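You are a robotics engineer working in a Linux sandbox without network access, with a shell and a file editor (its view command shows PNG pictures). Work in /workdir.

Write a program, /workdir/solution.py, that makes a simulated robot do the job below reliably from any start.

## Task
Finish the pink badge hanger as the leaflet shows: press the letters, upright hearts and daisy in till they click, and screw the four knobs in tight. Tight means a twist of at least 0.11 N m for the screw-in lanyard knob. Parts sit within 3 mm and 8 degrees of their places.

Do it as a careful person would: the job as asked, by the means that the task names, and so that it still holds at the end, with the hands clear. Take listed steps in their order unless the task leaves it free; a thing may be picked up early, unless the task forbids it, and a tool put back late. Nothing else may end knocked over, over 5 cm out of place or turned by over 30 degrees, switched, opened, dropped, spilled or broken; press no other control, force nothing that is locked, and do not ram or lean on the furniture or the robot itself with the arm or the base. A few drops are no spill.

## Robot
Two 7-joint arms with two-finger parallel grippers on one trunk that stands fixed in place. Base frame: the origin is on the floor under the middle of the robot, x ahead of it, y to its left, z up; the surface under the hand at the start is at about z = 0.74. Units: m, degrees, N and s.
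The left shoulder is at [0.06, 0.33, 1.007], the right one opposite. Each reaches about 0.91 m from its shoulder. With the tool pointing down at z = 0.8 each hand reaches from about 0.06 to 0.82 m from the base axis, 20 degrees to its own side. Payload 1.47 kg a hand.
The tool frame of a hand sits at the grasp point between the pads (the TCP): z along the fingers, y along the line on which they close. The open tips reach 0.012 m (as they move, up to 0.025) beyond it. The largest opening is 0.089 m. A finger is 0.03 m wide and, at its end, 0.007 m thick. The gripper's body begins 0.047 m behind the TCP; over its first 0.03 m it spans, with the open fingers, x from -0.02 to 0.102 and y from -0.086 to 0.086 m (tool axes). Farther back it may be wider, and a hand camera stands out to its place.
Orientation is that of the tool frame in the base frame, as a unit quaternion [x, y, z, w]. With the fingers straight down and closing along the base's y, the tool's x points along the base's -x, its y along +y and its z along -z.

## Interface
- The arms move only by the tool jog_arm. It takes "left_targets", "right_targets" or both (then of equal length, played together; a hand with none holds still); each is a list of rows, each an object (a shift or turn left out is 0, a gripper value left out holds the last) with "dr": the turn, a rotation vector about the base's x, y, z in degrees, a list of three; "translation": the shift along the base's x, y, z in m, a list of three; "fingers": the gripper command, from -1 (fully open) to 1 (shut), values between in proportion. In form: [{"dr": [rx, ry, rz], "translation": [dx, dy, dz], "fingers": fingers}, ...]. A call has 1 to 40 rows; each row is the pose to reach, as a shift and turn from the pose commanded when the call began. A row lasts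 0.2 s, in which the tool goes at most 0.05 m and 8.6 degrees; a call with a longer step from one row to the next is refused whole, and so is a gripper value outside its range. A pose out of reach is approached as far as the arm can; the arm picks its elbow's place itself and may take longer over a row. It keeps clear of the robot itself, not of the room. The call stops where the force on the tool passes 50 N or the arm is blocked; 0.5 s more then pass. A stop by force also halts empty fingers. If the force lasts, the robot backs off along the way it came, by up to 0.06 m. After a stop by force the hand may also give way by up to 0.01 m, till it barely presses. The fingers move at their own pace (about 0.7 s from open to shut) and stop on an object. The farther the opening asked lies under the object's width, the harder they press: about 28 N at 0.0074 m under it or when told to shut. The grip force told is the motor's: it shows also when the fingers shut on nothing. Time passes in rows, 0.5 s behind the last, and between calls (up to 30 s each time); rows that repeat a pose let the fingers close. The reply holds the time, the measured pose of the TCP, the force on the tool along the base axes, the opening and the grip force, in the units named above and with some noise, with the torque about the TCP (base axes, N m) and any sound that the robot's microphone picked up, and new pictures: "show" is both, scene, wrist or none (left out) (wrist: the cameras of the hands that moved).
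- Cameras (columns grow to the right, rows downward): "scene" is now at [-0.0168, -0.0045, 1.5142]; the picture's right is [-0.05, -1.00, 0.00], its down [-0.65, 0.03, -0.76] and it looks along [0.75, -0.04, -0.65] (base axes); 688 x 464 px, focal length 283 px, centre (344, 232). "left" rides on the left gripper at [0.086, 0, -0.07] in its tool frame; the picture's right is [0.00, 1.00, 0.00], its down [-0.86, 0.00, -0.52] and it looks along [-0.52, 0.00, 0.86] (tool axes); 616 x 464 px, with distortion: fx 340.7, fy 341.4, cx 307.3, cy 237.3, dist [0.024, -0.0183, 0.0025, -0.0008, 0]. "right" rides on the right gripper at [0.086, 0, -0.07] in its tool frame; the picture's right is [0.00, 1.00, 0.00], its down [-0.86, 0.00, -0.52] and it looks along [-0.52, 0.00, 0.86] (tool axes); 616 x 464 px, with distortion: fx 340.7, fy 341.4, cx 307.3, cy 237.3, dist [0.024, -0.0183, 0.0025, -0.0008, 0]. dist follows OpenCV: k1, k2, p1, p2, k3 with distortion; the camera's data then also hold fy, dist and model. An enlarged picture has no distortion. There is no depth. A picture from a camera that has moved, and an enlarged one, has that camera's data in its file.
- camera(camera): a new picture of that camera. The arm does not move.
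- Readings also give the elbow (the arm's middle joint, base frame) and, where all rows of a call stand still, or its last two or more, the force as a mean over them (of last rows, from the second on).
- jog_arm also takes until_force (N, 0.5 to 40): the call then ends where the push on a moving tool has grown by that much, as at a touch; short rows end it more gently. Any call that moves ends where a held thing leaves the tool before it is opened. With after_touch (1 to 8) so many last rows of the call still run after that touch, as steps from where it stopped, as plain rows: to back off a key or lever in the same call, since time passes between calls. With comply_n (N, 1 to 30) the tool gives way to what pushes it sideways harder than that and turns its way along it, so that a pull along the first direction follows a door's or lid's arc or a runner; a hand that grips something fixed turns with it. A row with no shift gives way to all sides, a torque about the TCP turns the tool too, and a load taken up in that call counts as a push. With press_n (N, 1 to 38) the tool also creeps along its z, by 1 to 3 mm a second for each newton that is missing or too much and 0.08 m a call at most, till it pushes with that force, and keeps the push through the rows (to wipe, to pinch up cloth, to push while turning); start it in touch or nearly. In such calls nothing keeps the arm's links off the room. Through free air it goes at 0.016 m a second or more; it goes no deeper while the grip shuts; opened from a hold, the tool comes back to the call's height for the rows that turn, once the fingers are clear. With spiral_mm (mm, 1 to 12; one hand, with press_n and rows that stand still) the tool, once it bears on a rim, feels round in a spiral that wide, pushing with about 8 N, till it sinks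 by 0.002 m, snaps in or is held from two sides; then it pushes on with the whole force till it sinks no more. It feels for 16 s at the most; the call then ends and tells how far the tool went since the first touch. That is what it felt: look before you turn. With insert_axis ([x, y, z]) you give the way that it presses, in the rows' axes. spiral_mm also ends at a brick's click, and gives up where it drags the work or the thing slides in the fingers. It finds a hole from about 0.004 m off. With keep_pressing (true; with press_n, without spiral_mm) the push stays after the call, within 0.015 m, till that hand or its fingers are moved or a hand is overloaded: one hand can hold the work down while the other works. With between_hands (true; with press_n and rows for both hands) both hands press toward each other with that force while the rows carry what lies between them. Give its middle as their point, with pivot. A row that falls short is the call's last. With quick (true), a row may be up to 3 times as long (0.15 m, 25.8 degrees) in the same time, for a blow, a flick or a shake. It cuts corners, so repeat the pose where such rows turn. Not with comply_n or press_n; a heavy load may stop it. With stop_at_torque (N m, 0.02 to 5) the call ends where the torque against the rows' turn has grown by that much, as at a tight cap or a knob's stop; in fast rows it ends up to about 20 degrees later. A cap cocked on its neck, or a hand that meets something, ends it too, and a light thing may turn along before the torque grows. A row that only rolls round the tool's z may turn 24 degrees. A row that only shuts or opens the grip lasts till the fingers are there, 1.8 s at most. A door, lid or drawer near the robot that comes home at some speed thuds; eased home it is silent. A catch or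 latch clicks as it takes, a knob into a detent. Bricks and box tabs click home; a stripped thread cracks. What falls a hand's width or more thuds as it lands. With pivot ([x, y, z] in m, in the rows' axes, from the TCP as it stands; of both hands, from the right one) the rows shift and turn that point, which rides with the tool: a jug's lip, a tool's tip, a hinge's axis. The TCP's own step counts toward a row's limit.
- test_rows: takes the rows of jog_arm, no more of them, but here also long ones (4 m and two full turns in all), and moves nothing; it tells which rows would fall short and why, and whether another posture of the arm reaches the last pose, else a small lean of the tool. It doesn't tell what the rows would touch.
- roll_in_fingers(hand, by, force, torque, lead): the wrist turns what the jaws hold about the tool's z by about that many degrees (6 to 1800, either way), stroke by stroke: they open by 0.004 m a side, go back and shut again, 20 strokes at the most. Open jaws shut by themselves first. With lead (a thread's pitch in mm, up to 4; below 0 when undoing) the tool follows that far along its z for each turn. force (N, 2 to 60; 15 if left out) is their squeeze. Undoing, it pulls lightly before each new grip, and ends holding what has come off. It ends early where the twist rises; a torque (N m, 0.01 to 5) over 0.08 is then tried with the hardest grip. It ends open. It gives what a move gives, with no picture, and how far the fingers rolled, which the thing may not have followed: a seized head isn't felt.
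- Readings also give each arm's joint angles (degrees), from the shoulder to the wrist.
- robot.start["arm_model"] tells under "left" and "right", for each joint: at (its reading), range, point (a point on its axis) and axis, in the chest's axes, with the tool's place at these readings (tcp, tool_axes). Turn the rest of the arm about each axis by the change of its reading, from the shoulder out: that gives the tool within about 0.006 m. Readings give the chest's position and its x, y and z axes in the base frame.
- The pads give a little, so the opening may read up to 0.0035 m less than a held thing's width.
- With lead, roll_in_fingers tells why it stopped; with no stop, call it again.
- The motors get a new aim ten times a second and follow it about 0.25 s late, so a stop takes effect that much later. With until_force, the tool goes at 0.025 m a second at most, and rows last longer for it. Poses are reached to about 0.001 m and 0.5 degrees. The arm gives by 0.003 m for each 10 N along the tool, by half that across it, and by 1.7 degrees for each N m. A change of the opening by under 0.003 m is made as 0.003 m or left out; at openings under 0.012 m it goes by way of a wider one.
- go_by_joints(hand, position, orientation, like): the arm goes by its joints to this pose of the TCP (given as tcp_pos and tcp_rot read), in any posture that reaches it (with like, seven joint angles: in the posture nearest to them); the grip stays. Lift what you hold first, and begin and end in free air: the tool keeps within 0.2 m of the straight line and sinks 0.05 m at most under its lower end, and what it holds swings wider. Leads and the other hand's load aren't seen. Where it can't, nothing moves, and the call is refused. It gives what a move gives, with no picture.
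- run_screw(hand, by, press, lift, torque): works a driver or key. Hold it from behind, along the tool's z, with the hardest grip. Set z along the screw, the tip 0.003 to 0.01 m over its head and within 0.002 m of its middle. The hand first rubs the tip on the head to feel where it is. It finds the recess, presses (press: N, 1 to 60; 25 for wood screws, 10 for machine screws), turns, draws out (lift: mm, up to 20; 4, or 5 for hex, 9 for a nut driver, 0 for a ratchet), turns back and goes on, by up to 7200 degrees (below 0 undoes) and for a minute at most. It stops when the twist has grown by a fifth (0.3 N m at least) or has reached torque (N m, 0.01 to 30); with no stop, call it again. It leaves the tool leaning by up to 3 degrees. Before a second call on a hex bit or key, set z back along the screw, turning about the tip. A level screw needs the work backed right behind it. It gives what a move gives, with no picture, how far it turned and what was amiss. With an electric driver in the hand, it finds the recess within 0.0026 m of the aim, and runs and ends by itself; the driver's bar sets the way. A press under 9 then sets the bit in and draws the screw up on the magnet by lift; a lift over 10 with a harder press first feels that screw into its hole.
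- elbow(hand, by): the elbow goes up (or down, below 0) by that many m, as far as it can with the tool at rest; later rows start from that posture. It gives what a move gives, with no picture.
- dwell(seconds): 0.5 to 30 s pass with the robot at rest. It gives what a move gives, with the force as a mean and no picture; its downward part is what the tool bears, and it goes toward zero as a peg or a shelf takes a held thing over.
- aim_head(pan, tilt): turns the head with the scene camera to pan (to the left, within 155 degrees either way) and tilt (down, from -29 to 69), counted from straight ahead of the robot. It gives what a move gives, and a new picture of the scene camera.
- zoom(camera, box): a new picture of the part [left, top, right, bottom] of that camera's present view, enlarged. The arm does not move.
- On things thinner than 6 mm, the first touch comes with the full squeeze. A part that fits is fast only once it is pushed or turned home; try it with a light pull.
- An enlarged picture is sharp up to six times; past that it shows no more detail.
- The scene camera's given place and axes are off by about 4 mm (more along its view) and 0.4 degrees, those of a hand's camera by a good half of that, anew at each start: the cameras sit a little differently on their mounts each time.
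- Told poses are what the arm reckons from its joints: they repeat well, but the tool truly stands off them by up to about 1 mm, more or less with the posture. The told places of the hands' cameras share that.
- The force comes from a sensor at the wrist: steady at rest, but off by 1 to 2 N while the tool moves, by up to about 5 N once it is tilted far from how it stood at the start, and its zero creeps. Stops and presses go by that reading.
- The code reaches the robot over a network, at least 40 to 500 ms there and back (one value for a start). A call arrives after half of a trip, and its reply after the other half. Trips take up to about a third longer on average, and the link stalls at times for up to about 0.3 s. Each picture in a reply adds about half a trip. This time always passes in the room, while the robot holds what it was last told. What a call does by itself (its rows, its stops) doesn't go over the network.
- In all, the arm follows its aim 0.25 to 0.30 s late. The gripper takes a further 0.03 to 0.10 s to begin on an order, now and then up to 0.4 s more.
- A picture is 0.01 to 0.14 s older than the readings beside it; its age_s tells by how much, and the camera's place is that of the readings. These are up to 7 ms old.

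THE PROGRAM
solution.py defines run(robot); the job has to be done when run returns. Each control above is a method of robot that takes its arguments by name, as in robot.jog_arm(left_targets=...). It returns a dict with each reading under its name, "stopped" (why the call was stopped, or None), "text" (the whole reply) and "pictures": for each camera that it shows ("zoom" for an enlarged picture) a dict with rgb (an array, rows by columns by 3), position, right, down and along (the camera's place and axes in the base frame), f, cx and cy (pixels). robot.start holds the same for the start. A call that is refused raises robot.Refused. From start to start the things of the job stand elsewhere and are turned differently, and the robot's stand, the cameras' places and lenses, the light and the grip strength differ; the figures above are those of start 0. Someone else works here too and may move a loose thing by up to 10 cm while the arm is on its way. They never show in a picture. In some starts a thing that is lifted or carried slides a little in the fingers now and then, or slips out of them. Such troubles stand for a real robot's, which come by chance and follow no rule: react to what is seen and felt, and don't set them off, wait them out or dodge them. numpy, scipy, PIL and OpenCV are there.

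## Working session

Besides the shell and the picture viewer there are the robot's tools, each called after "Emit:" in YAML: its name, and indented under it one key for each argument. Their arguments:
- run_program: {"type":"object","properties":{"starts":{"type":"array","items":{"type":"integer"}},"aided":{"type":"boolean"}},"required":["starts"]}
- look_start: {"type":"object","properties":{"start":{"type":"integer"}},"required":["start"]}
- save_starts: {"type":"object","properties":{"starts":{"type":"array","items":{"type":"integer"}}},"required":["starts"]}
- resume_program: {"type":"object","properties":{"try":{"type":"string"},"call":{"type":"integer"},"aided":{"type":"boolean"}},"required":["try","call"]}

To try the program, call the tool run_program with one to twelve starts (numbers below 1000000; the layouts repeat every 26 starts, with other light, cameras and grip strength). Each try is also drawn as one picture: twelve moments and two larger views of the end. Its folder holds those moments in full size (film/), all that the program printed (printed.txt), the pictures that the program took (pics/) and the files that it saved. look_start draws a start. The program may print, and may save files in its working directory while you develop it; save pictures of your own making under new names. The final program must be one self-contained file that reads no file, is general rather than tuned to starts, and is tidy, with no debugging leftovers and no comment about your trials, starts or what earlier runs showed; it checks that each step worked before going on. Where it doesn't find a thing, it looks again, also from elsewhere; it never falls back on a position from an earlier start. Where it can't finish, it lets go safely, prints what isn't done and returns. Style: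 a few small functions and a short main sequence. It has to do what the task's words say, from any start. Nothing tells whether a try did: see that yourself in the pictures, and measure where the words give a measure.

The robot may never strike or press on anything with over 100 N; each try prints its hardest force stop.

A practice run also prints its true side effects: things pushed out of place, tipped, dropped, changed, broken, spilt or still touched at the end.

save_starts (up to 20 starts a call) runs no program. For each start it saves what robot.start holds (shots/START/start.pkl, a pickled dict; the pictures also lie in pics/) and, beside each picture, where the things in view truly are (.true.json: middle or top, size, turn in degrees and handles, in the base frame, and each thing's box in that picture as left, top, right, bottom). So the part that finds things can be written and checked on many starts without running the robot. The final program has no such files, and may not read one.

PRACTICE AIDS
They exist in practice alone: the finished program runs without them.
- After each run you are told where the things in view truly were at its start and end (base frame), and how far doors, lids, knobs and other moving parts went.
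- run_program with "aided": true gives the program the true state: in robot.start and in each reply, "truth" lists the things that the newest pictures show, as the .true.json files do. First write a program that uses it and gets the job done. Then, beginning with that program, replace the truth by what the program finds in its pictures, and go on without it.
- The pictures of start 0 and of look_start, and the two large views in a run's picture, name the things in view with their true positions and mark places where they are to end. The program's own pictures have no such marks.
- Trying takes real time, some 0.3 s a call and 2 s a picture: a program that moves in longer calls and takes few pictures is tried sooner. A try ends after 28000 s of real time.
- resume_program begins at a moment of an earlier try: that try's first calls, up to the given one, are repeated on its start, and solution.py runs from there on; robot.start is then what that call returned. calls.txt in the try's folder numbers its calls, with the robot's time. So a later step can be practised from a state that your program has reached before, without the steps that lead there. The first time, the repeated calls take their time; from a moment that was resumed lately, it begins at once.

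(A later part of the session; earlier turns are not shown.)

```bash
cd /workdir; cat src/4_vision.py src/5_arm.py
```

```text
# ---------------------------------------------------------------- pictures

# Weights of log red, green and blue that are higher on a part than on what lies round it.
TINT = {"letter": (-1.6, -0.6, 1.2), "heart": (1.0, -1.3, 0.3), "daisy": (0.6, 0.8, -1.1), "knob": (-0.3, 0.0, 1.6)}


class View:
    """A picture with its camera. The mount is the correction of the camera's told pose."""

    def __init__(self, picture, mount=np.eye(4)):
        self.rgb, self.cache = picture["rgb"], {}
        axes = Rotation.from_matrix(np.c_[picture["right"], picture["down"], picture["along"]]).as_matrix()
        self.told = pose(axes, np.asarray(picture["position"]))
        self.pose = self.told @ mount
        self.f = np.array([picture["f"], picture.get("fy", picture["f"])])
        self.c = np.array([picture["cx"], picture["cy"]]) - 0.5
        self.dist = np.array(picture.get("dist", np.zeros(5)), float)

    @property
    def eye(self):
        return self.pose[:3, 3]

    def project(self, points):
        local = (points - self.eye) @ self.pose[:3, :3]
        n = local[..., :2] / np.maximum(local[..., 2:], 1e-3)
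        if self.dist.any():
            k1, k2, p1, p2 = self.dist[:4]
            r = np.minimum(np.sum(n * n, -1, keepdims=True), 2.0)
            n = n * (1 + k1 * r + k2 * r * r + 2 * (n @ [p2, p1])[..., None]) + r * [p2, p1]
        return n * self.f + self.c

    def on_level(self, pixels, z):
        """Where the pixels' rays meet the level z."""
        n = cv2.undistortPoints(((pixels - self.c) / self.f).reshape(-1, 1, 2), np.eye(3), self.dist)[:, 0]
        ray = np.c_[n, np.ones(len(n))] @ self.pose[:3, :3].T
        return self.eye + ray * ((z - self.eye[2]) / np.minimum(ray[:, 2], -1e-3))[:, None]

    def scale(self, point):
        """Pixels to the metre at that point."""
        return self.f[0] / max((point - self.eye) @ self.pose[:3, 2], 0.02)

    def shows(self, points, border=2):
        uv = self.project(points)
        return np.all((uv > border) & (uv < np.array(self.rgb.shape[1::-1]) - 1 - border), -1)

    def sample(self, pixels, blur):
        """Colours at the pixels (an array of rows, columns, 2), blurred by about that many pixels."""
        level = int(np.clip(np.round(np.log2(max(blur, 0.1))), 0, 3))
        if level not in self.cache:
            image = cv2.GaussianBlur(self.rgb, (0, 0), 0.8) if level == 0 else self.rgb
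            for _ in range(level):
                image = cv2.pyrDown(image)
            self.cache[level] = (cv2.GaussianBlur(image, (0, 0), 0.7) if level else image).astype(np.float32)
        return cv2.remap(self.cache[level], np.float32(pixels / 2 ** level), None, cv2.INTER_LINEAR,
                         borderMode=cv2.BORDER_REPLICATE)


# ---------------------------------------------------------------- fitting shapes to pictures

Fit = namedtuple("Fit", "merit share part")
PITCH, SPAN, TURNS, CLOSE_UP = 1.5 * MM, 23, 48, 0.21


@lru_cache(None)
def templates(kind):
    """The shape's outline from all sides: the cameras' rotations in its frame, and its normals as sparse rows."""
    shape = shape_of(kind)
    sights = np.array([turn(2, azimuth) @ turn(1, polar) for polar in np.linspace(0, np.pi, 16)
                       for azimuth in np.linspace(0, 2 * np.pi / shape.symmetry,
                                                  1 + int(29 * np.sin(polar) / shape.symmetry), endpoint=False)])
    rows = np.zeros((len(sights), 2 * SPAN + 1, 2 * SPAN + 1, 2), np.float32)
    for row, R in zip(rows, sights):
        i, outer = shape.seen_edges(shape.centre - CLOSE_UP * R[:, 2])
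        i = i[outer & shape.is_body[i]]
        local, tangent = (shape.points[i] - shape.centre) @ R, shape.tangent[i] @ R
        normal = tangent[:, 1::-1] * [1, -1]
        normal *= np.sign(np.sum(normal * ((shape.left[i] + shape.right[i]) @ R)[:, :2], 1, keepdims=True))
        cell = np.round(local[:, :2] * CLOSE_UP / (CLOSE_UP + local[:, 2:]) / PITCH).astype(int).clip(-SPAN, SPAN)
        np.add.at(row, tuple(cell.T + SPAN), normal * shape.length[i, None] / MM)
    lengths = norm(rows, axis=-1).sum((1, 2))
    return sights, sparse.csr_matrix(rows.reshape(len(rows), -1)), lengths


def rough_parts(kinds, view, point, count, shifts=12):
    """The best few guesses at a part of these kinds, from matching outlines all round the point."""
    steps = np.arange(-SPAN - shifts - 1, SPAN + shifts + 2) * PITCH
    plane = np.c_[grid(steps, steps), np.zeros(len(steps) ** 2)].reshape(len(steps), len(steps), 3)
    frames = facing(point - view.eye) @ turn(2, np.arange(TURNS) * 2 * np.pi / TURNS)
    sets = [templates(kind) for kind in kinds]
    sights, lengths = np.vstack([s[0] for s in sets]), np.concatenate([s[2] for s in sets])
    matrix = sparse.vstack([s[1] for s in sets]).tocsr()
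    owner = np.repeat(kinds, [len(s[0]) for s in sets])
    score, where = np.zeros((2, TURNS, len(sights)))
    for k, frame in enumerate(frames):
        colour = view.sample(view.project(point + plane @ frame.T), 0.8 * MM * view.scale(point))
        slope = -np.stack(np.gradient(np.log(colour + 10) @ np.float32(TINT[shape_of(kinds[0]).family])), -1)[1:-1, 1:-1]
        slope /= norm(slope, axis=-1, keepdims=True) + np.float32(0.07)
        windows = np.lib.stride_tricks.sliding_window_view(slope, (2 * shifts + 1,) * 2, (0, 1))
        match = matrix @ windows.reshape(matrix.shape[1], -1)
        score[k], where[k] = match.max(1) - 0.3 * lengths, match.argmax(1)
    found = []
    for k, j in zip(*np.unravel_index(np.argsort(-score, axis=None)[:60 * count], score.shape)):
        shape, R = shape_of(str(owner[j])), frames[k] @ sights[j].T
        if all(other is not shape or turn_between(shape, T, R) > 22 * DEG for other, T in found):
            offset = (np.array(divmod(where[k, j], 2 * shifts + 1)) - shifts) * PITCH
            found.append(Part(shape, pose(R, point + frames[k][:, :2] @ offset - R @ shape.centre)))
            if len(found) == count:
                break
    return found


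class Edges:
    """The edges of a shape that show in a view."""

    def __init__(self, shape, T, view):
        i, outer = shape.seen_edges(T[:3, :3].T @ (view.eye - T[:3, 3]))
        inside = view.shows(apply(T, shape.points[i]))
        self.shape, self.view, self.i = shape, view, i[inside]
        self.outer, self.body = outer[inside], shape.is_body[self.i]

    def measure(self, T, reach):
        """Looks across each edge for a step in colour. Sets how far off it is (m) and how clear (0 to 1)."""
        shape, view, i, R = self.shape, self.view, self.i, T[:3, :3]
        self.points = apply(T, shape.points[i])
        across = np.cross(unit(self.points - view.eye), shape.tangent[i] @ R.T)
        self.length = shape.length[i] * norm(across, axis=1) / MM
        outward = np.sign(np.sum(across * ((shape.left[i] + shape.right[i]) @ R.T), 1, keepdims=True))
        self.across = unit(across) * outward
        scale = view.scale(T[:3, 3])
        step = max(reach / 6, 0.5 / scale)
        uv, out = view.project(self.points), view.project(self.points + self.across * step)
        normal, at = out - uv, np.arange(-8, 9)
        line = uv[:, None] + normal[:, None] * at[:, None]
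        aside = 2 * normal[:, None, ::-1] * [1, -1]
        one, other = np.split(view.sample(np.vstack([line + aside, line - aside]), step * scale), 2)
        colour = (one + other) / 2
        level = colour.mean(1, keepdims=True) + 15
        slope = (colour[:, 2:] - colour[:, :-2]) / level
        size = norm(slope, axis=-1)
        wrong_way = (slope @ np.float32(TINT[shape.family]) > 0) & (self.outer & self.body)[:, None]
        clear = np.maximum(size - 0.5 * norm((one - other)[:, 1:-1] / level, axis=-1), 0)
        clear = clear / (clear + 0.1) * np.where(wrong_way, 0.6, 1)
        peak = (size[:, 1:-1] >= size[:, 2:]) & (size[:, 1:-1] >= size[:, :-2])
        merit = peak * clear[:, 1:-1] * np.exp(-0.5 * (at[2:-2] / 4.5) ** 2)
        n, k = np.arange(len(i)), merit.argmax(1) + 1
        a, b, c = size[n, k - 1], size[n, k], size[n, k + 1]
        self.offset = (k - 7 + np.clip(0.5 * (a - c) / np.minimum(a - 2 * b + c, -1e-6), -1, 1)) * step
        self.clear = clear[n, k] * peak[n, k - 1]
        self.noise = 1.3 * step
        return self


def refine(shape, T, views, reaches, stiffness=(0.02, 0.5)):
    """Moves the pose till the shape's edges lie on those in the views, looking so many mm far in each round."""
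    damping, moved = np.diag(np.repeat(1 / np.array(stiffness) ** 2, 3)), np.zeros(6)
    for reach in reaches:
        centre = apply(T, shape.centre[None])[0]
        edges = [e.measure(T, reach * MM) for e in (Edges(shape, T, view) for view in views) if len(e.i) > 8]
        if not edges:
            break
        J = np.vstack([np.c_[e.across, np.cross(e.points - centre, e.across)] for e in edges])
        offset = np.concatenate([e.offset for e in edges])
        noise = np.concatenate([np.full(len(e.i), e.noise) for e in edges])
        trust = np.concatenate([e.clear ** 2 * e.length * np.where(e.outer, 1, 0.6) for e in edges]) / (3 * noise) ** 2
        step = np.zeros(6)
        for width in (4, 2, 1.2, 1):
            weight = trust / (1 + ((offset - J @ step) / (width * noise)) ** 2) ** 2
            step = np.linalg.solve((J.T * weight) @ J + damping, J.T @ (weight * offset) - damping @ moved)
        moved += step
        R = Rotation.from_rotvec(step[3:]).as_matrix() @ T[:3, :3]
        T = pose(R, centre + step[:3] - R @ shape.centre)
    return T


def evidence(shape, T, view, reach=0.6):
    """How well the view bears the pose out: a merit to compare poses by, and the share of the outline matched."""
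    e = Edges(shape, T, view)
    if len(e.i) <= 8:
        return -1000.0, 0.0
    e.measure(T, reach * MM)
    hit = np.minimum(e.clear / 0.6, 1) * np.exp(-0.5 * (e.offset / (1.5 * e.noise)) ** 2)
    rim = e.outer & e.body
    merit = np.sum(e.length * (hit - np.where(rim, 0.45, 0.25)) * np.where(e.body, 1, 2))
    return merit, np.sum((e.length * hit)[rim]) / max(np.sum(e.length[rim]), 25)


def fit(part, views, reaches=(3, 2, 1.3, 0.8, 0.6), stiffness=(0.02, 0.5)):
    """The part fitted to the views. Each is judged with a little play, as they never agree exactly."""
    shape, T = part.shape, refine(part.shape, part.pose, views, reaches, stiffness)
    marks = [evidence(shape, refine(shape, T, [view], (1, 0.6), (MM / 4, DEG / 4)) if views[1:] else T, view) for view in views]
    return Fit(*np.mean(marks, 0), Part(shape, T))


def recognise(guesses, views):
    """The fits that explain the views best, from these rough guesses and their look-alikes, the best first."""
    parts = [Part(shape, refine(shape, T, views, (4, 3, 2, 1.3))) for shape, T in guesses]
    parts.sort(key=lambda part: -sum(evidence(*part, view, 1.3)[0] for view in views))
    return sorted((fit(part, views) for part in parts[:4] + look_alikes(parts[0], views[0])), key=lambda f: -f.merit)


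def look_alikes(part, view):
    """Poses with nearly the same outline: tilted the other way, turned over or turned half round."""
    shape, R, centre = part.shape, part.pose[:3, :3], middle(part)
    turns = [np.eye(3), turn(0, np.pi)] + ([turn(1, np.pi), turn(2, np.pi)] if shape.rings else [])
    sight = unit(centre - view.eye)
    mirrored = (np.eye(3) - 2 * np.outer(sight, sight)) @ R @ np.diag([1, 1, -1])
    return [Part(shape, pose(S @ M, centre - S @ M @ shape.centre)) for S in (R, mirrored) for M in turns][1:]


def see_again(view, part, plausible=lambda part: True):
    """The part's fit in a new view: where it was, unless it fits clearly better a little way off."""
    near = fit(part, [view], (3, 2, 1.3, 0.8, 0.6, 0.6), (1.5 * MM, 4 * DEG))
    if near.share < 0.7:
        guesses = [Part(part.shape, refine(*part, [view], (7, 5)))] + rough_parts([part.shape.kind], view, middle(part), 10)
        near = next((f for f in recognise(guesses, [view]) if f.merit > near.merit + 10 and plausible(f.part)), near)
    return near._replace(part=aligned(near.part, part.pose))


# ---------------------------------------------------------------- the arms and the room

SIDE = {"left": 1.0, "right": -1.0}
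LIMITS = np.array([[-175, -116, -175, -3, -175, -95, -175], [175, 118, 175, 181, 175, 178, 175]]) * DEG
UPPER_ARM, FOREARM, HAND = np.array([[52.5, 0, 293], [-77.5, 0, 342.5], [-76, 0, 246.8]]) * MM
CAMERA, CAMERA_AXIS = np.array([0.086, 0, -0.07]), unit(np.array([-0.52, 0, 0.86]))
FULL_OPENING, PAD_WIDTH, GAP, WRIST_RADIUS = 88.8 * MM, 30 * MM, 3 * MM, 112 * MM


def downward_turns():
    """Orientations of the tool that point straight down or lean to any side."""
    yaw, lean, side = grid(np.arange(0, 360, 30), [0, 15, 31, 45], np.arange(0, 360, 45)).T * DEG
    return (turn(2, yaw) @ turn(0, np.pi) @ turn(2, side) @ turn(1, lean) @ turn(2, -side))[(lean > 0) | (side == 0)]


DOWNWARD = downward_turns()


def shoulder(hand):
    return np.array([0.06, 0.33 * SIDE[hand], 1.007])


def forward(hand, q):
    """The tool's pose, the elbow and the wrist for joint angles."""
    q = np.moveaxis(q * [-SIDE[hand], 1, -SIDE[hand], 1, -SIDE[hand], 1, -SIDE[hand]], -1, 0)
    upper = turn(2, q[0]) @ turn(1, q[1]) @ turn(2, q[2])
    fore = upper @ turn(1, q[3])
    last = fore @ turn(2, q[4]) @ turn(1, q[5])
    elbow = shoulder(hand) + upper @ UPPER_ARM
    wrist = elbow + fore @ FOREARM
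    return pose(last @ turn(2, q[6] + np.pi), wrist + last @ HAND), elbow, wrist


def postures(hand, T, room, step=6, reserve=1):
    """Joint angles for tool poses, by steps of the last joint, and how awkward each is (infinite if it won't do).

    The reserve keeps farther from all limits, so that a planned pose can still be corrected.
    """
    s, q7 = -SIDE[hand], np.tile(np.arange(-164, 165, step), 2) * DEG
    last = T[..., None, :3, :3] @ turn(2, -s * q7 - np.pi)
    wrist = T[..., None, :3, 3] - last @ HAND
    reach, a, b = wrist - shoulder(hand), norm(UPPER_ARM), norm(FOREARM)
    q4 = np.arccos(np.clip((np.sum(reach ** 2, -1) - a * a - b * b) / (2 * a * b), -1, 1))
    q4 += np.arctan2(*UPPER_ARM[::2]) - np.arctan2(*FOREARM[::2])
    x4, _, z4 = np.moveaxis(FOREARM + UPPER_ARM @ turn(1, q4), -1, 0)
    x6, y6, z6 = np.moveaxis(np.einsum("...ji,...j->...i", last, reach), -1, 0)
    cosine = z4 / np.hypot(x6, z6)
    q6 = np.repeat([1, -1], len(q7) // 2) * np.arccos(np.clip(cosine, -1, 1)) - np.arctan2(x6, z6)
    q5 = np.arctan2(0, x4) - np.arctan2(y6, x6 * np.cos(q6) + z6 * np.sin(q6))
    upper = last @ turn(1, -q6) @ turn(2, -q5) @ turn(1, -q4)
    lean = np.where(upper[..., 0, 2] - upper[..., 2, 0] < 0, -1, 1)
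    q1 = np.arctan2(lean * upper[..., 1, 2], lean * upper[..., 0, 2])
    q3 = np.arctan2(lean * upper[..., 2, 1], -lean * upper[..., 2, 0])
    q2 = lean * np.arccos(np.clip(upper[..., 2, 2], -1, 1))
    q = (np.stack([s * q1, q2, s * q3, q4, s * q5, q6, q7 + 0 * q1], -1) + np.pi) % (2 * np.pi) - np.pi
    elbow = shoulder(hand) + upper @ UPPER_ARM
    spare = np.minimum(q - LIMITS[0], LIMITS[1] - q).min(-1)
    stretch, leeway = norm(reach, axis=-1), room.leeway(hand, elbow, wrist)
    cost = 3 * (1.3 - elbow[..., 2]) + 0.3 * q[..., 4] ** 2 + 3 * np.maximum(0.45 - spare, 0)
    cost += 2 * np.clip(0.35 - q[..., 5], 0, 0.7) + 40 * np.maximum(stretch - 0.61, 0)
    good = (spare > (6 + 6 * reserve) * DEG) & (stretch < 0.646 - 0.005 * reserve) & (leeway > 0.02 * reserve - 0.012)
    return q, np.where(good & (abs(cosine) < 1), cost, np.inf)


def way_in(tool):
    """The most upward direction in which the pads slide clear of what is between them."""
    return unit(UP - tool[..., 2, 1, None] * tool[..., :3, 1])


def reach_cost(hand, T, room):
    """How awkward it is to be at these tool poses and to rise from them."""
    risen = shifted(T, 0.045 * way_in(T) + 0.075 * UP)
    free = room.clearance(shifted(risen, np.array([0.01, -0.02, 0])), 0.05) > 0
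    return np.where(free, postures(hand, np.array([T, risen]), room)[1].mean(0).min(-1), np.inf)


def finger_tip(width):
    """How far the fingers reach beyond the TCP at an opening."""
    return np.sqrt((56.4 * MM) ** 2 - ((width - 17 * MM) / 2) ** 2) - 31 * MM


def gripper_model():
    """Points on the gripper as rows of (x, y, z, y's share of the opening, z's share of the tip, room to keep)."""
    pad = np.vstack([grid(np.linspace(-15, 15, 5), [0, 10], [0]), grid([-15, 15], [0, 10], [-7, -15, -26, -39])])
    finger = np.vstack([grid([-8, 8], [16], [-9, -22]), grid([-13, 13], [20], [-36, -48])])
    linkage = grid([-15, 15], [52], [-38, -60])
    body = np.vstack([grid([-25, 25], [0, 18, 36, 50], [-47]), grid([-38, 38], [0, 25, 50], [-75, -150]),
                      grid([-58], [0, 25], [-82, -120]), [(55, 13, -62), (75, 13, -62), (100, 13, -65), (111, 13, -78),
                                                          (111, 13, -98)], grid([-45, 45], [45], [-200, -290])])
    half = np.vstack([np.c_[points * MM, np.tile(rest, (len(points), 1))] for points, rest in (
        (pad, (0.5, 1, 0)), (finger, (0.5, 1, 2 * MM)), (linkage, (0.44, 0, 4 * MM)), (body, (0, 0, 7 * MM)))])
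    return np.vstack([half, half * [1, -1, 1, -1, 1, 1]])


GRIPPER = gripper_model()


def gripper_points(T, width):
    """The gripper at these poses, as it holds that width or opens by the gap, lowered by the room to keep."""
    width = np.asarray(width)[..., None]
    points = np.stack(np.broadcast_arrays(GRIPPER[:, 0], GRIPPER[:, 1] + GRIPPER[:, 3] * width,
                                          GRIPPER[:, 2] + GRIPPER[:, 4] * finger_tip(width)), -1)
    return apply(T, points) - GRIPPER[:, 5:] * UP


class Room:
    """The heights of the table, the board and the parts, all grown sideways by a margin."""
    CORNER, SIZE, MARGIN = np.array([0.0, -1.0]), (1100, 1900), np.array([-1.5, 1.5])

    def __init__(self, board, parts):
        self.board, self.wall, self.deck = board, board[1, 3] + WALL * MM, board[2, 3] + DECK * MM
        self.map = np.full(self.SIZE, board[2, 3] + TABLE * MM, np.float32)
        foot, right, left, height, lean = LEAFLET
        blocks = [(x0, x1, *sorted((y0 * s, y1 * s)), top) for x0, x1, y0, y1, top in BLOCKS for s in (1, -1)]
        blocks += [(foot - 7 + h * lean - min(h / 4, 20), 600, right - 10, left + 10, TABLE + h + 5) for h in range(0, height, 5)]
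        blocks += [(-600, 600, LEFT_END + 20, 1200, 140), (-600, 600, -1200, WALL + 10, 2000)]
        for x0, x1, y0, y1, top in blocks:
            corners = grid([x0, x1] + self.MARGIN, [y0, y1] + self.MARGIN, [0])[[0, 1, 3, 2]] * MM
            cv2.fillConvexPoly(self.map, self.cells(apply(board, corners))[:, ::-1].copy(), board[2, 3] + top * MM)
        for part in parts:
            points = apply(part.pose, part.shape.surface)
            for (row, column), z in zip(self.cells(points).tolist(), points[:, 2]):
                patch = self.map[max(row - 3, 0):row + 4, max(column - 3, 0):column + 4]
                np.maximum(patch, z, out=patch)

    def cells(self, points):
        return ((points[..., :2] - self.CORNER) / MM + 0.5).astype(np.int32)

    def above(self, points):
        """How high the points are over what lies under them."""
        return points[..., 2] - looked_up(self.map, self.cells(points))

    @cached_property
    def wrist_floor(self):
        """The lowest that the wrist's middle may come, cm by cm."""
        spread = np.hypot(*np.mgrid[-11:12, -11:12]) * 0.01
        cap = np.sqrt(np.maximum(WRIST_RADIUS ** 2 - spread ** 2, 0))
        coarse = self.map.reshape(self.SIZE[0] // 10, 10, -1, 10).max((1, 3))
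        return ndimage.grey_dilation(coarse, footprint=spread < WRIST_RADIUS, structure=cap)

    def clearance(self, T, width):
        """The height to spare under the gripper at these poses."""
        return self.above(gripper_points(T, width)).min(-1)

    def leeway(self, hand, elbow, wrist):
        """By how much elbow and wrist keep off the wall, the table, the trunk and the other arm's side."""
        floor = looked_up(self.wrist_floor, self.cells(wrist) // 10)
        return np.min([elbow[..., 1] - self.wall - 0.155, elbow[..., 1] * SIDE[hand] - 0.12, elbow[..., 2] - 1.0,
                       wrist[..., 1] - self.wall - 0.12, wrist[..., 1] * SIDE[hand] + 0.19, wrist[..., 0] - 0.2,
                       wrist[..., 2] - floor], 0)
```

```bash
cd /workdir; cat src/6_plan.py src/7_rig.py
```

```text
# ---------------------------------------------------------------- planning grips and stops on the way

Stop = namedtuple("Stop", "role pose")  # role: "place" on the plaque, or "table" for taking the part anew
REGRIP_COST = 6.0
MOST_DROP = {"source": 0.8 * MM, "place": 3.6 * MM, "table": 12 * MM}  # how much too high a part may be let go


class Grips:
    """Ways to pinch a shape across its outline or by its faces: tool poses in its frame, by orientation and by offset."""
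    PITCHES = np.arange(-180, 180, 10) * DEG
    OFFSETS = grid(np.linspace(-10, 10, 9), [0], [-3, -1.5, 0, 1.5, 3, 5, 8, 11]) * MM

    def __init__(self, shape):
        if shape.rings:
            rim, levels = shape.points[shape.is_body & (shape.points[:, 2] == 0)], np.linspace(0, THICKNESS, 7)
            rim = np.vstack([rim, np.c_[shape.rings[0], 0 * shape.rings[0][:, 0]]])
        else:
            (radius, low), (_, high) = np.array(KNOB_PROFILE[5:7]) * MM
            rim, levels = grid([-2.5 * MM, 0, 2.5 * MM], [-radius, radius], [0]), np.linspace(low, high, 7)
        patch = np.linspace(-3, 3, 3) * MM
        ends = grid(patch, [0], [shape.points[:, 2].min(), shape.points[:, 2].max()])
        ways = [self.across(ends @ frame, patch, frame) for frame in turn(0, np.array([90, -90]) * DEG)]
        angles = np.arange(0, 360 / shape.symmetry, 7.5 if shape.family == "letter" else 11.25) * DEG
        ways += [self.across(rim @ frame, levels, frame) for frame in turn(2, angles)]
        self.pose, self.width, self.cost, self.lever = (np.concatenate(column) for column in zip(*ways))
        useful = np.isfinite(self.cost).any(1)
        for name, column in vars(self).items():
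            setattr(self, name, column[useful])

    def across(self, rim, levels, frame):
        """The grips that close along the frame's y: their poses, widths, weakness and lever on the pegs."""
        low, high = rim[:, 1].min(), rim[:, 1].max()
        sides = [rim[abs(rim[:, 1] - y) < 0.3 * MM, 0] for y in (low, high)]
        centre = np.array([np.mean([(x.min(), x.max()) for x in sides]), (low + high) / 2, levels.mean()])
        R = turn(1, self.PITCHES + np.pi)
        tips = centre + self.OFFSETS @ R.transpose(0, 2, 1)
        holds, starts, ends = [], [], []
        for x in sides:
            touch = (grid(x, [0], levels) - tips[:, :, None]) @ R[:, None]
            depth = np.minimum(PAD_WIDTH / 2 - abs(touch[..., 0]), -touch[..., 2]).reshape(tips.shape[:2] + (len(x), -1))
            holds.append(np.clip(depth.max(2) / (4 * MM), 0, 1).mean(-1))
            starts.append(np.where(depth.max(3) > MM, x, 1).min(-1))
            ends.append(np.where(depth.max(3) > MM, x, -1).max(-1))
        hold, start, end = np.min(holds, 0), np.max(starts, 0), np.min(ends, 0)
        skew = np.maximum(start - end, 0) / (high - low)
        breadth = np.max(np.subtract(ends, starts), 0).clip(0)
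        cost = 1.5 / np.maximum(hold, 0.01) + 15 * skew + 1.5 / (1 + breadth / (5 * MM)) + 40 * abs(self.OFFSETS[:, 0])
        poses = pose(frame) @ pose(R[:, None], tips - R[:, None, :, 2] * finger_tip(high - low))
        return (np.float32(poses), np.full(hold.shape, high - low), np.where((hold > 0.2) & (skew < 0.16), cost, np.inf),
                abs(start + end) / 2)


grips_of = lru_cache(None)(Grips)


@lru_cache(None)
def laying_poses(shape):
    """Poses for letting go of the shape on the level z = 0: steady ones, and those from which a flat one tips face up."""
    centre = shape.corner + np.argwhere(shape.solid).mean(0) * shape.CELL
    hull = ConvexHull(shape.points - centre)
    corners, found = hull.points[hull.vertices], []
    nudges = np.vstack([turn(2, np.arange(16) * np.pi / 8) @ turn(1, lean * DEG) @ UP for lean in (7, 14, 21)])
    steady = [-np.array(down) for *down, level in hull.equations[np.argsort(-hull.equations[:, 3])]
              if (corners @ facing(-np.array(down)) @ -nudges.T).max(0).min() > -level * (1 if shape.rings else 0.99)]
    tipping = turn(2, np.arange(8 * (shape.family in ("letter", "daisy"))) * np.pi / 4) @ turn(1, 45 * DEG) @ UP
    for up in steady + list(tipping):
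        useful = up[2] > 0.7 or abs(up[2]) < 0.2
        if useful and all(np.max(shape.twins[:, :3, :3] @ up @ T[2, :3]) < 0.97 for T in found):
            found.append(pose(facing(up).T, -np.min(corners @ up) * UP - centre @ facing(up)))
    return found


def free_spot(room):
    """The freest spot on the table that both arms reach well."""
    spots = grid([0.35, 0.32, 0.38], [0, 0.04, -0.04, 0.08, -0.08, 0.12, -0.12], [room.board[2, 3] + TABLE * MM])
    around = grid(np.arange(-70, 71, 5), np.arange(-70, 71, 5), [1]) * MM
    return spots[np.sum((room.above(spots[:, None] + around) < 0) / np.sum(around ** 2, 1), 1).argmin()]


def pose_costs(room, grips, T, drop):
    """The cost of each grip with each hand on a part at pose T, and the height that the gripper has to spare."""
    cost, spare = np.full((2,) + grips.cost.shape, np.inf, np.float32), np.full(grips.cost.shape, -np.inf)
    slope, sideways = -grips.pose[:, 0, :3, 2] @ T[2, :3], abs(grips.pose[:, 0, :3, 1] @ T[2, :3])
    downward = (slope > np.cos(72 * DEG)) & (sideways < np.sin(48 * DEG))
    row, column = np.nonzero(np.isfinite(grips.cost) & downward[:, None])
    for k in np.array_split(np.arange(len(row)), len(row) // 800 + 1):
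        spare[row[k], column[k]] = room.clearance(T @ grips.pose[row[k], column[k]], grips.width[row[k], column[k]])
    i = np.flatnonzero(spare.max(1) > -drop)
    tight = np.where(spare[i] > -drop, 0.4 * np.maximum(2.5 - spare[i] / MM, 0), np.inf)
    tools = T @ grips.pose[i, (tight + grips.cost[i]).argmin(1)]
    for h, hand in enumerate(SIDE):
        cost[h, i] = (reach_cost(hand, tools, room) + 4 * (1 - slope[i]) + 3 * sideways[i] ** 2)[:, None] + tight
    return cost, spare


class Access:
    """What it costs, by hand and grip, to bring a part to a stop and to take it from there.

    A heart has one round peg, so it may go into its hole at any turn and be set upright with a second grip.
    """

    def __init__(self, room, shape, grips, stop):
        any_turn = stop.role == "place" and shape.kind == "heart"
        self.stop, self.twins = stop, pose(turn(2, np.arange(12) * np.pi / 6)) if any_turn else shape.twins
        drop = MOST_DROP[stop.role]
        costs, spare = map(np.array, zip(*(pose_costs(room, grips, stop.pose @ twin, drop) for twin in self.twins)))
        if stop.role == "place":
            costs += 0.2 * grips.lever / MM + 4 * (1 + grips.pose[..., 2, 2]) + np.clip(-spare[:, None] / MM, 0, 9)
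            costs[1:] += 2 * REGRIP_COST * any_turn
        self.bring, self.twin = costs.min(0), costs.argmin(0)
        self.take = np.where(spare[:, None] > -MOST_DROP["source"], costs, np.inf).min(0) + grips.cost

    def best(self, take, onward=0):
        """The least cost of getting here and onward, with the (hand, orientation, offset) and the stop that it is for."""
        total = take + self.bring + onward
        choice = np.unravel_index(total.argmin(), total.shape)
        return total[choice], choice, Stop(self.stop.role, self.stop.pose @ self.twins[self.twin[choice]])


def table_options(room, shape, grips, take, place, whim):
    """The best way to each stop on the table. Where no grip leads on to the place, the more upright is the better."""
    spot, last = free_spot(room), Access(room, shape, grips_of(shape), place)
    for T in laying_poses(shape) if np.isfinite(last.bring).any() else []:
        for yaw in np.arange(0, 360, {"heart": 30, "knob": 45}.get(shape.kind, 90)) * DEG:
            stop = Stop("table", pose(turn(2, yaw), spot) @ T)
            way = Access(room, shape, grips_of(shape), stop)
            onward = REGRIP_COST + min(last.best(way.take)[0], 45 - 15 * T[2, 2]) + RANDOM.uniform(0, whim)
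            yield (way if grips is grips_of(shape) else Access(room, shape, grips, stop)).best(take, onward)


def best_stop(room, shape, grips, take, place, detour, whim=0):
    """The (hand, orientation, offset) among the grips, and the stop for it, that lead to the place most easily."""
    options = [] if detour else [Access(room, shape, grips, place).best(take)]
    if np.isfinite(take).any() and (detour or options[0][0] > take.min() + REGRIP_COST + 6):
        options += table_options(room, shape, grips, take, place, whim)
    cost, choice, stop = min(options, key=lambda option: option[0], default=(np.inf, None, place))
    note("  best stop", stop.role, cost, stop.pose[:3, 3], stop.pose[2, 2])  # dev
    if not np.isfinite(cost):
        raise NoGrip(f"no grip will do for the {shape.kind}")
    return choice, stop


def plan_move(room, part, place, detour, whim):
    """The hand, its pose and opening on the part, and the stop to take it to. With a whim, other grips get a chance."""
    grips = grips_of(part.shape)
    source = Access(room, part.shape, grips, Stop("source", part.pose))
    take = source.take + RANDOM.uniform(0, whim, source.take.shape[:2] + (1,))
    choice, stop = best_stop(room, part.shape, grips, take, place, detour, whim)
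    grip = source.twins[source.twin[choice]] @ grips.pose[choice[1:]]
    stop = Stop(stop.role, stop.pose @ grips.pose[choice[1:]] @ inv(grip))
    return list(SIDE)[choice[0]], grip, grips.width[choice[1:]], stop


def plan_onward(room, hand, held, width, place, detour):
    """The best stop for a part as it now sits in the hand."""
    grip = SimpleNamespace(pose=inv(held.pose)[None, None], width=np.full((1, 1), width), cost=np.zeros((1, 1)), lever=0)
    take = np.where(np.array(list(SIDE)) == hand, 0, np.inf)[:, None, None]
    return best_stop(room, held.shape, grip, take, place, detour)[1]


# ---------------------------------------------------------------- the robot

def insist(stopped):
    if stopped:
        raise Trouble(f"the arm didn't get there: {stopped}")


class Rig:
    """The robot, with its latest readings, its cameras' corrections and the room that it has to keep clear of."""

    def __init__(self, robot):
        self.robot, self.state, self.heard = robot, robot.start, ""
        self.mount = dict.fromkeys(("scene", *SIDE), np.eye(4))
        self.lens = {camera: View(picture) for camera, picture in robot.start["pictures"].items()}
        self.seat = {hand: inv(self.tool(hand)) @ self.lens[hand].told for hand in SIDE}
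        self.load = dict.fromkeys(SIDE, NOTHING)
        self.parked, self.room = set(), None

    def call(self, control, **arguments):
        """Runs a control and tells why it was stopped, if it was."""
        try:
            self.state = getattr(self.robot, control)(**arguments)
        except self.robot.Refused as reason:
            note("refused", control, str(reason)[:200], np.array(arguments.get("like", 0)), self.joints(arguments.get("hand", "left")) / DEG)  # dev
            raise Trouble(f"{control} was refused: {reason}")
        self.heard += str(self.state.get("heard", ""))
        trace(self, control, arguments)  # dev
        return self.state["stopped"]

    def clicks(self):
        return self.heard.count("snap")

    def tool(self, hand):
        return pose(Rotation.from_quat(self.state[hand + "_tcp_rot"]).as_matrix(), self.state[hand + "_tcp_pos"])

    def joints(self, hand):
        return np.array(self.state[hand + "_joint angles"]) * DEG

    def width(self, hand):
        return self.state[hand + "_gripper_width"]

    def fingers(self, hand):
        """Points round each of the two fingers."""
        half, tip = self.width(hand) / 2, finger_tip(self.width(hand))
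        return [apply(self.tool(hand), grid([-0.016, 0.016], [s * half, s * (half + 0.018)], [tip, -0.035])) for s in (1, -1)]

    def jog(self, hand, rows, **options):
        return self.call("jog_arm", **{hand + "_targets": rows}, **options)

    def open(self, hand, width):
        if abs(width - self.width(hand)) > MM:
            self.jog(hand, [{"fingers": float(np.clip(1 - 2 * width / FULL_OPENING, -1, 1))}])

    def line(self, hand, T, step=20 * MM, **options):
        """Goes straight to a pose near by."""
        now = self.tool(hand)
        shift, spin = T[:3, 3] - now[:3, 3], rotvec(T[:3, :3] @ now[:3, :3].T) / DEG
        count = int(np.clip(max(norm(shift) / step, norm(spin) / 5) + 1, 1, 40))
        return self.jog(hand, [{"translation": (shift * k / count).tolist(), "dr": (spin * k / count).tolist()}
                               for k in range(1, count + 1)], **options)

    def shift(self, hand, by, step=20 * MM, **options):
        return self.line(hand, shifted(self.tool(hand), by), step, **options)

    def press(self, hand, force):
        """Pushes along the fingers, giving way sideways. The push stays till it is eased off by a smaller one."""
        return self.jog(hand, [{}] * 12, press_n=force, comply_n=2)

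    def headroom(self, hand, T):
        """How high the gripper and its load are, at these poses, over anything that may lie or stand there."""
        points = np.concatenate([gripper_points(T, self.width(hand)), apply(T, self.load[hand])], -2)
        return np.minimum(self.room.above(points), points[..., 2] - self.room.deck).min(-1)

    def is_free(self, hand, route):
        """Whether the arm passes through free air from where it is through these joint angles."""
        q = np.vstack([np.linspace(a, b, 40) for a, b in zip([self.joints(hand), *route], route)])
        tools, elbow, wrist = forward(hand, q)
        leeway = self.room.leeway(hand, elbow, wrist)
        return leeway.min() > min(-0.02, leeway[0] - 0.005) and self.headroom(hand, tools[3:]).min() > 0

    def route_to(self, hand, poses, bends):
        """A free route to the first pose, in a posture that serves for the others too. Tries so many bent ones."""
        now = self.joints(hand)
        (q, *_), costs = postures(hand, np.array(poses), self.room, 1, 0)
        cost = costs[0] + costs[1:].mean(0) + 0.4 * norm(q - now, axis=1)
        goals = q[np.argsort(cost)[:np.isfinite(cost).sum():4][:15]]
        routes = [[goal] for goal in goals]
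        routes += [[np.clip((now + goal) / 2 + RANDOM.normal(0, spread, 7), *0.9 * LIMITS), goal]
                   for spread in np.linspace(0.15, 0.7, bends) for goal in goals[::4]]
        return next((route for route in routes if self.is_free(hand, route)), None)

    def go(self, hand, q, splits=3):
        """Goes to these joint angles, in halves if the whole way is refused."""
        T = forward(hand, q)[0]
        try:
            return self.call("go_by_joints", hand=hand, position=T[:3, 3].tolist(), like=(q / DEG).tolist(),
                             orientation=Rotation.from_matrix(T[:3, :3]).as_quat().tolist())
        except Trouble:
            if not splits:
                raise
            return self.go(hand, (self.joints(hand) + q) / 2, splits - 1) or self.go(hand, q, splits - 1)

    def swing(self, hand, T, *onward):
        """Rises over all parts, goes across by the joints, and comes down gently to T, ready for the onward poses."""
        for height in (0.015, 0.04, 0.07, 0.11, 0.16):
            lack = np.clip(height - self.headroom(hand, np.array([self.tool(hand), T])), 0, 0.25)
            insist(lack[0] > 5 * MM and self.shift(hand, lack[0] * UP))
            route = self.route_to(hand, [shifted(T, lack[1] * UP), T, *onward], 40 * (height > 0.05))
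            if route:
                note("  bent route", height) if route[1:] else None  # dev
                for q in route:
                    insist(self.go(hand, q))
                self.call("dwell", seconds=0.5)
                return insist(lack[1] and self.line(hand, T, 5 * MM, until_force=5))
        raise Trouble(f"the {hand} arm has no free way")

    def travel(self, hand, *poses):
        """Goes to a pose once the other arm is out of the way."""
        self.park(*(set(SIDE) - {hand}))
        self.parked.discard(hand)
        self.swing(hand, *poses)

    def park(self, *hands):
        for hand in set(hands) - self.parked:
            y = 0.43 if hand == "left" else self.room.wall + 0.25
            self.swing(hand, pose(turn(2, SIDE[hand] * np.pi / 2) @ turn(0, np.pi), [0.33, y, 1.0]))
            self.parked.add(hand)

    def effort(self, hand, tools):
        """How awkward and far it is for the hand to go to each of these poses."""
        q, cost = postures(hand, tools, self.room)
        return (cost + 0.25 * norm(q - self.joints(hand), axis=-1)).min(1) + 2 * (hand in self.parked)

    def handiest(self, tools, extra=0):
        """The hand and the one of these poses that cost least."""
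        costs = np.array([self.effort(hand, tools) + extra for hand in SIDE])
        if not np.isfinite(costs).any():
            raise NoGrip("no hand gets there")
        h, i = np.unravel_index(costs.argmin(), costs.shape)
        return list(SIDE)[h], tools[i]

    def aims(self, hand, point, distance, direction):
        """Tool poses for looking at a point about that way, each with its cost and the hand."""
        tools = pose(DOWNWARD, point - DOWNWARD @ (CAMERA + distance * CAMERA_AXIS))
        cost = self.effort(hand, tools) + 12 * (1 - DOWNWARD @ CAMERA_AXIS @ unit(direction))
        good = np.isfinite(cost) & (self.room.clearance(tools, FULL_OPENING) > 35 * MM) & (self.headroom(hand, tools) > 0)
        return [(c, hand, tool) for c, tool in zip(cost[good], tools[good])]

    def look_at(self, hands, point, distance, direction=-UP):
        """Brings the handiest of these hands' cameras over a point."""
        aims = sorted((aim for hand in hands for aim in self.aims(hand, point, distance, direction)), key=lambda aim: aim[0])
        for _, hand, tool in aims[:12:3]:
            with suppress(Trouble):
                self.travel(hand, tool)
                self.open(hand, FULL_OPENING)
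                return hand
        raise Trouble("no hand's camera gets there")

    def view(self, camera, points=None):
        """A new picture, enlarged to the points if any are given."""
        if points is None:
            return View(self.robot.camera(camera=camera)["pictures"][camera], self.mount[camera])
        return View(self.robot.zoom(camera=camera, box=self.frame(camera, points))["pictures"]["zoom"], self.mount[camera])

    def frame(self, camera, points):
        lens = self.lens[camera]
        lens.pose = (self.tool(camera) @ self.seat[camera] if camera in SIDE else lens.told) @ self.mount[camera]
        uv, size = lens.project(points), np.array(lens.rgb.shape[1::-1])
        half = np.clip(np.max(np.ptp(uv, axis=0) / size), 1 / 6, 0.99) * size / 2
        centre = np.clip((uv.min(0) + uv.max(0)) / 2, half, size - half)
        return np.r_[centre - half, centre + half].astype(int).tolist()


def ball(point, radius):
    return point + radius * unit(grid(*[[-1.0, 0, 1]] * 3))
```

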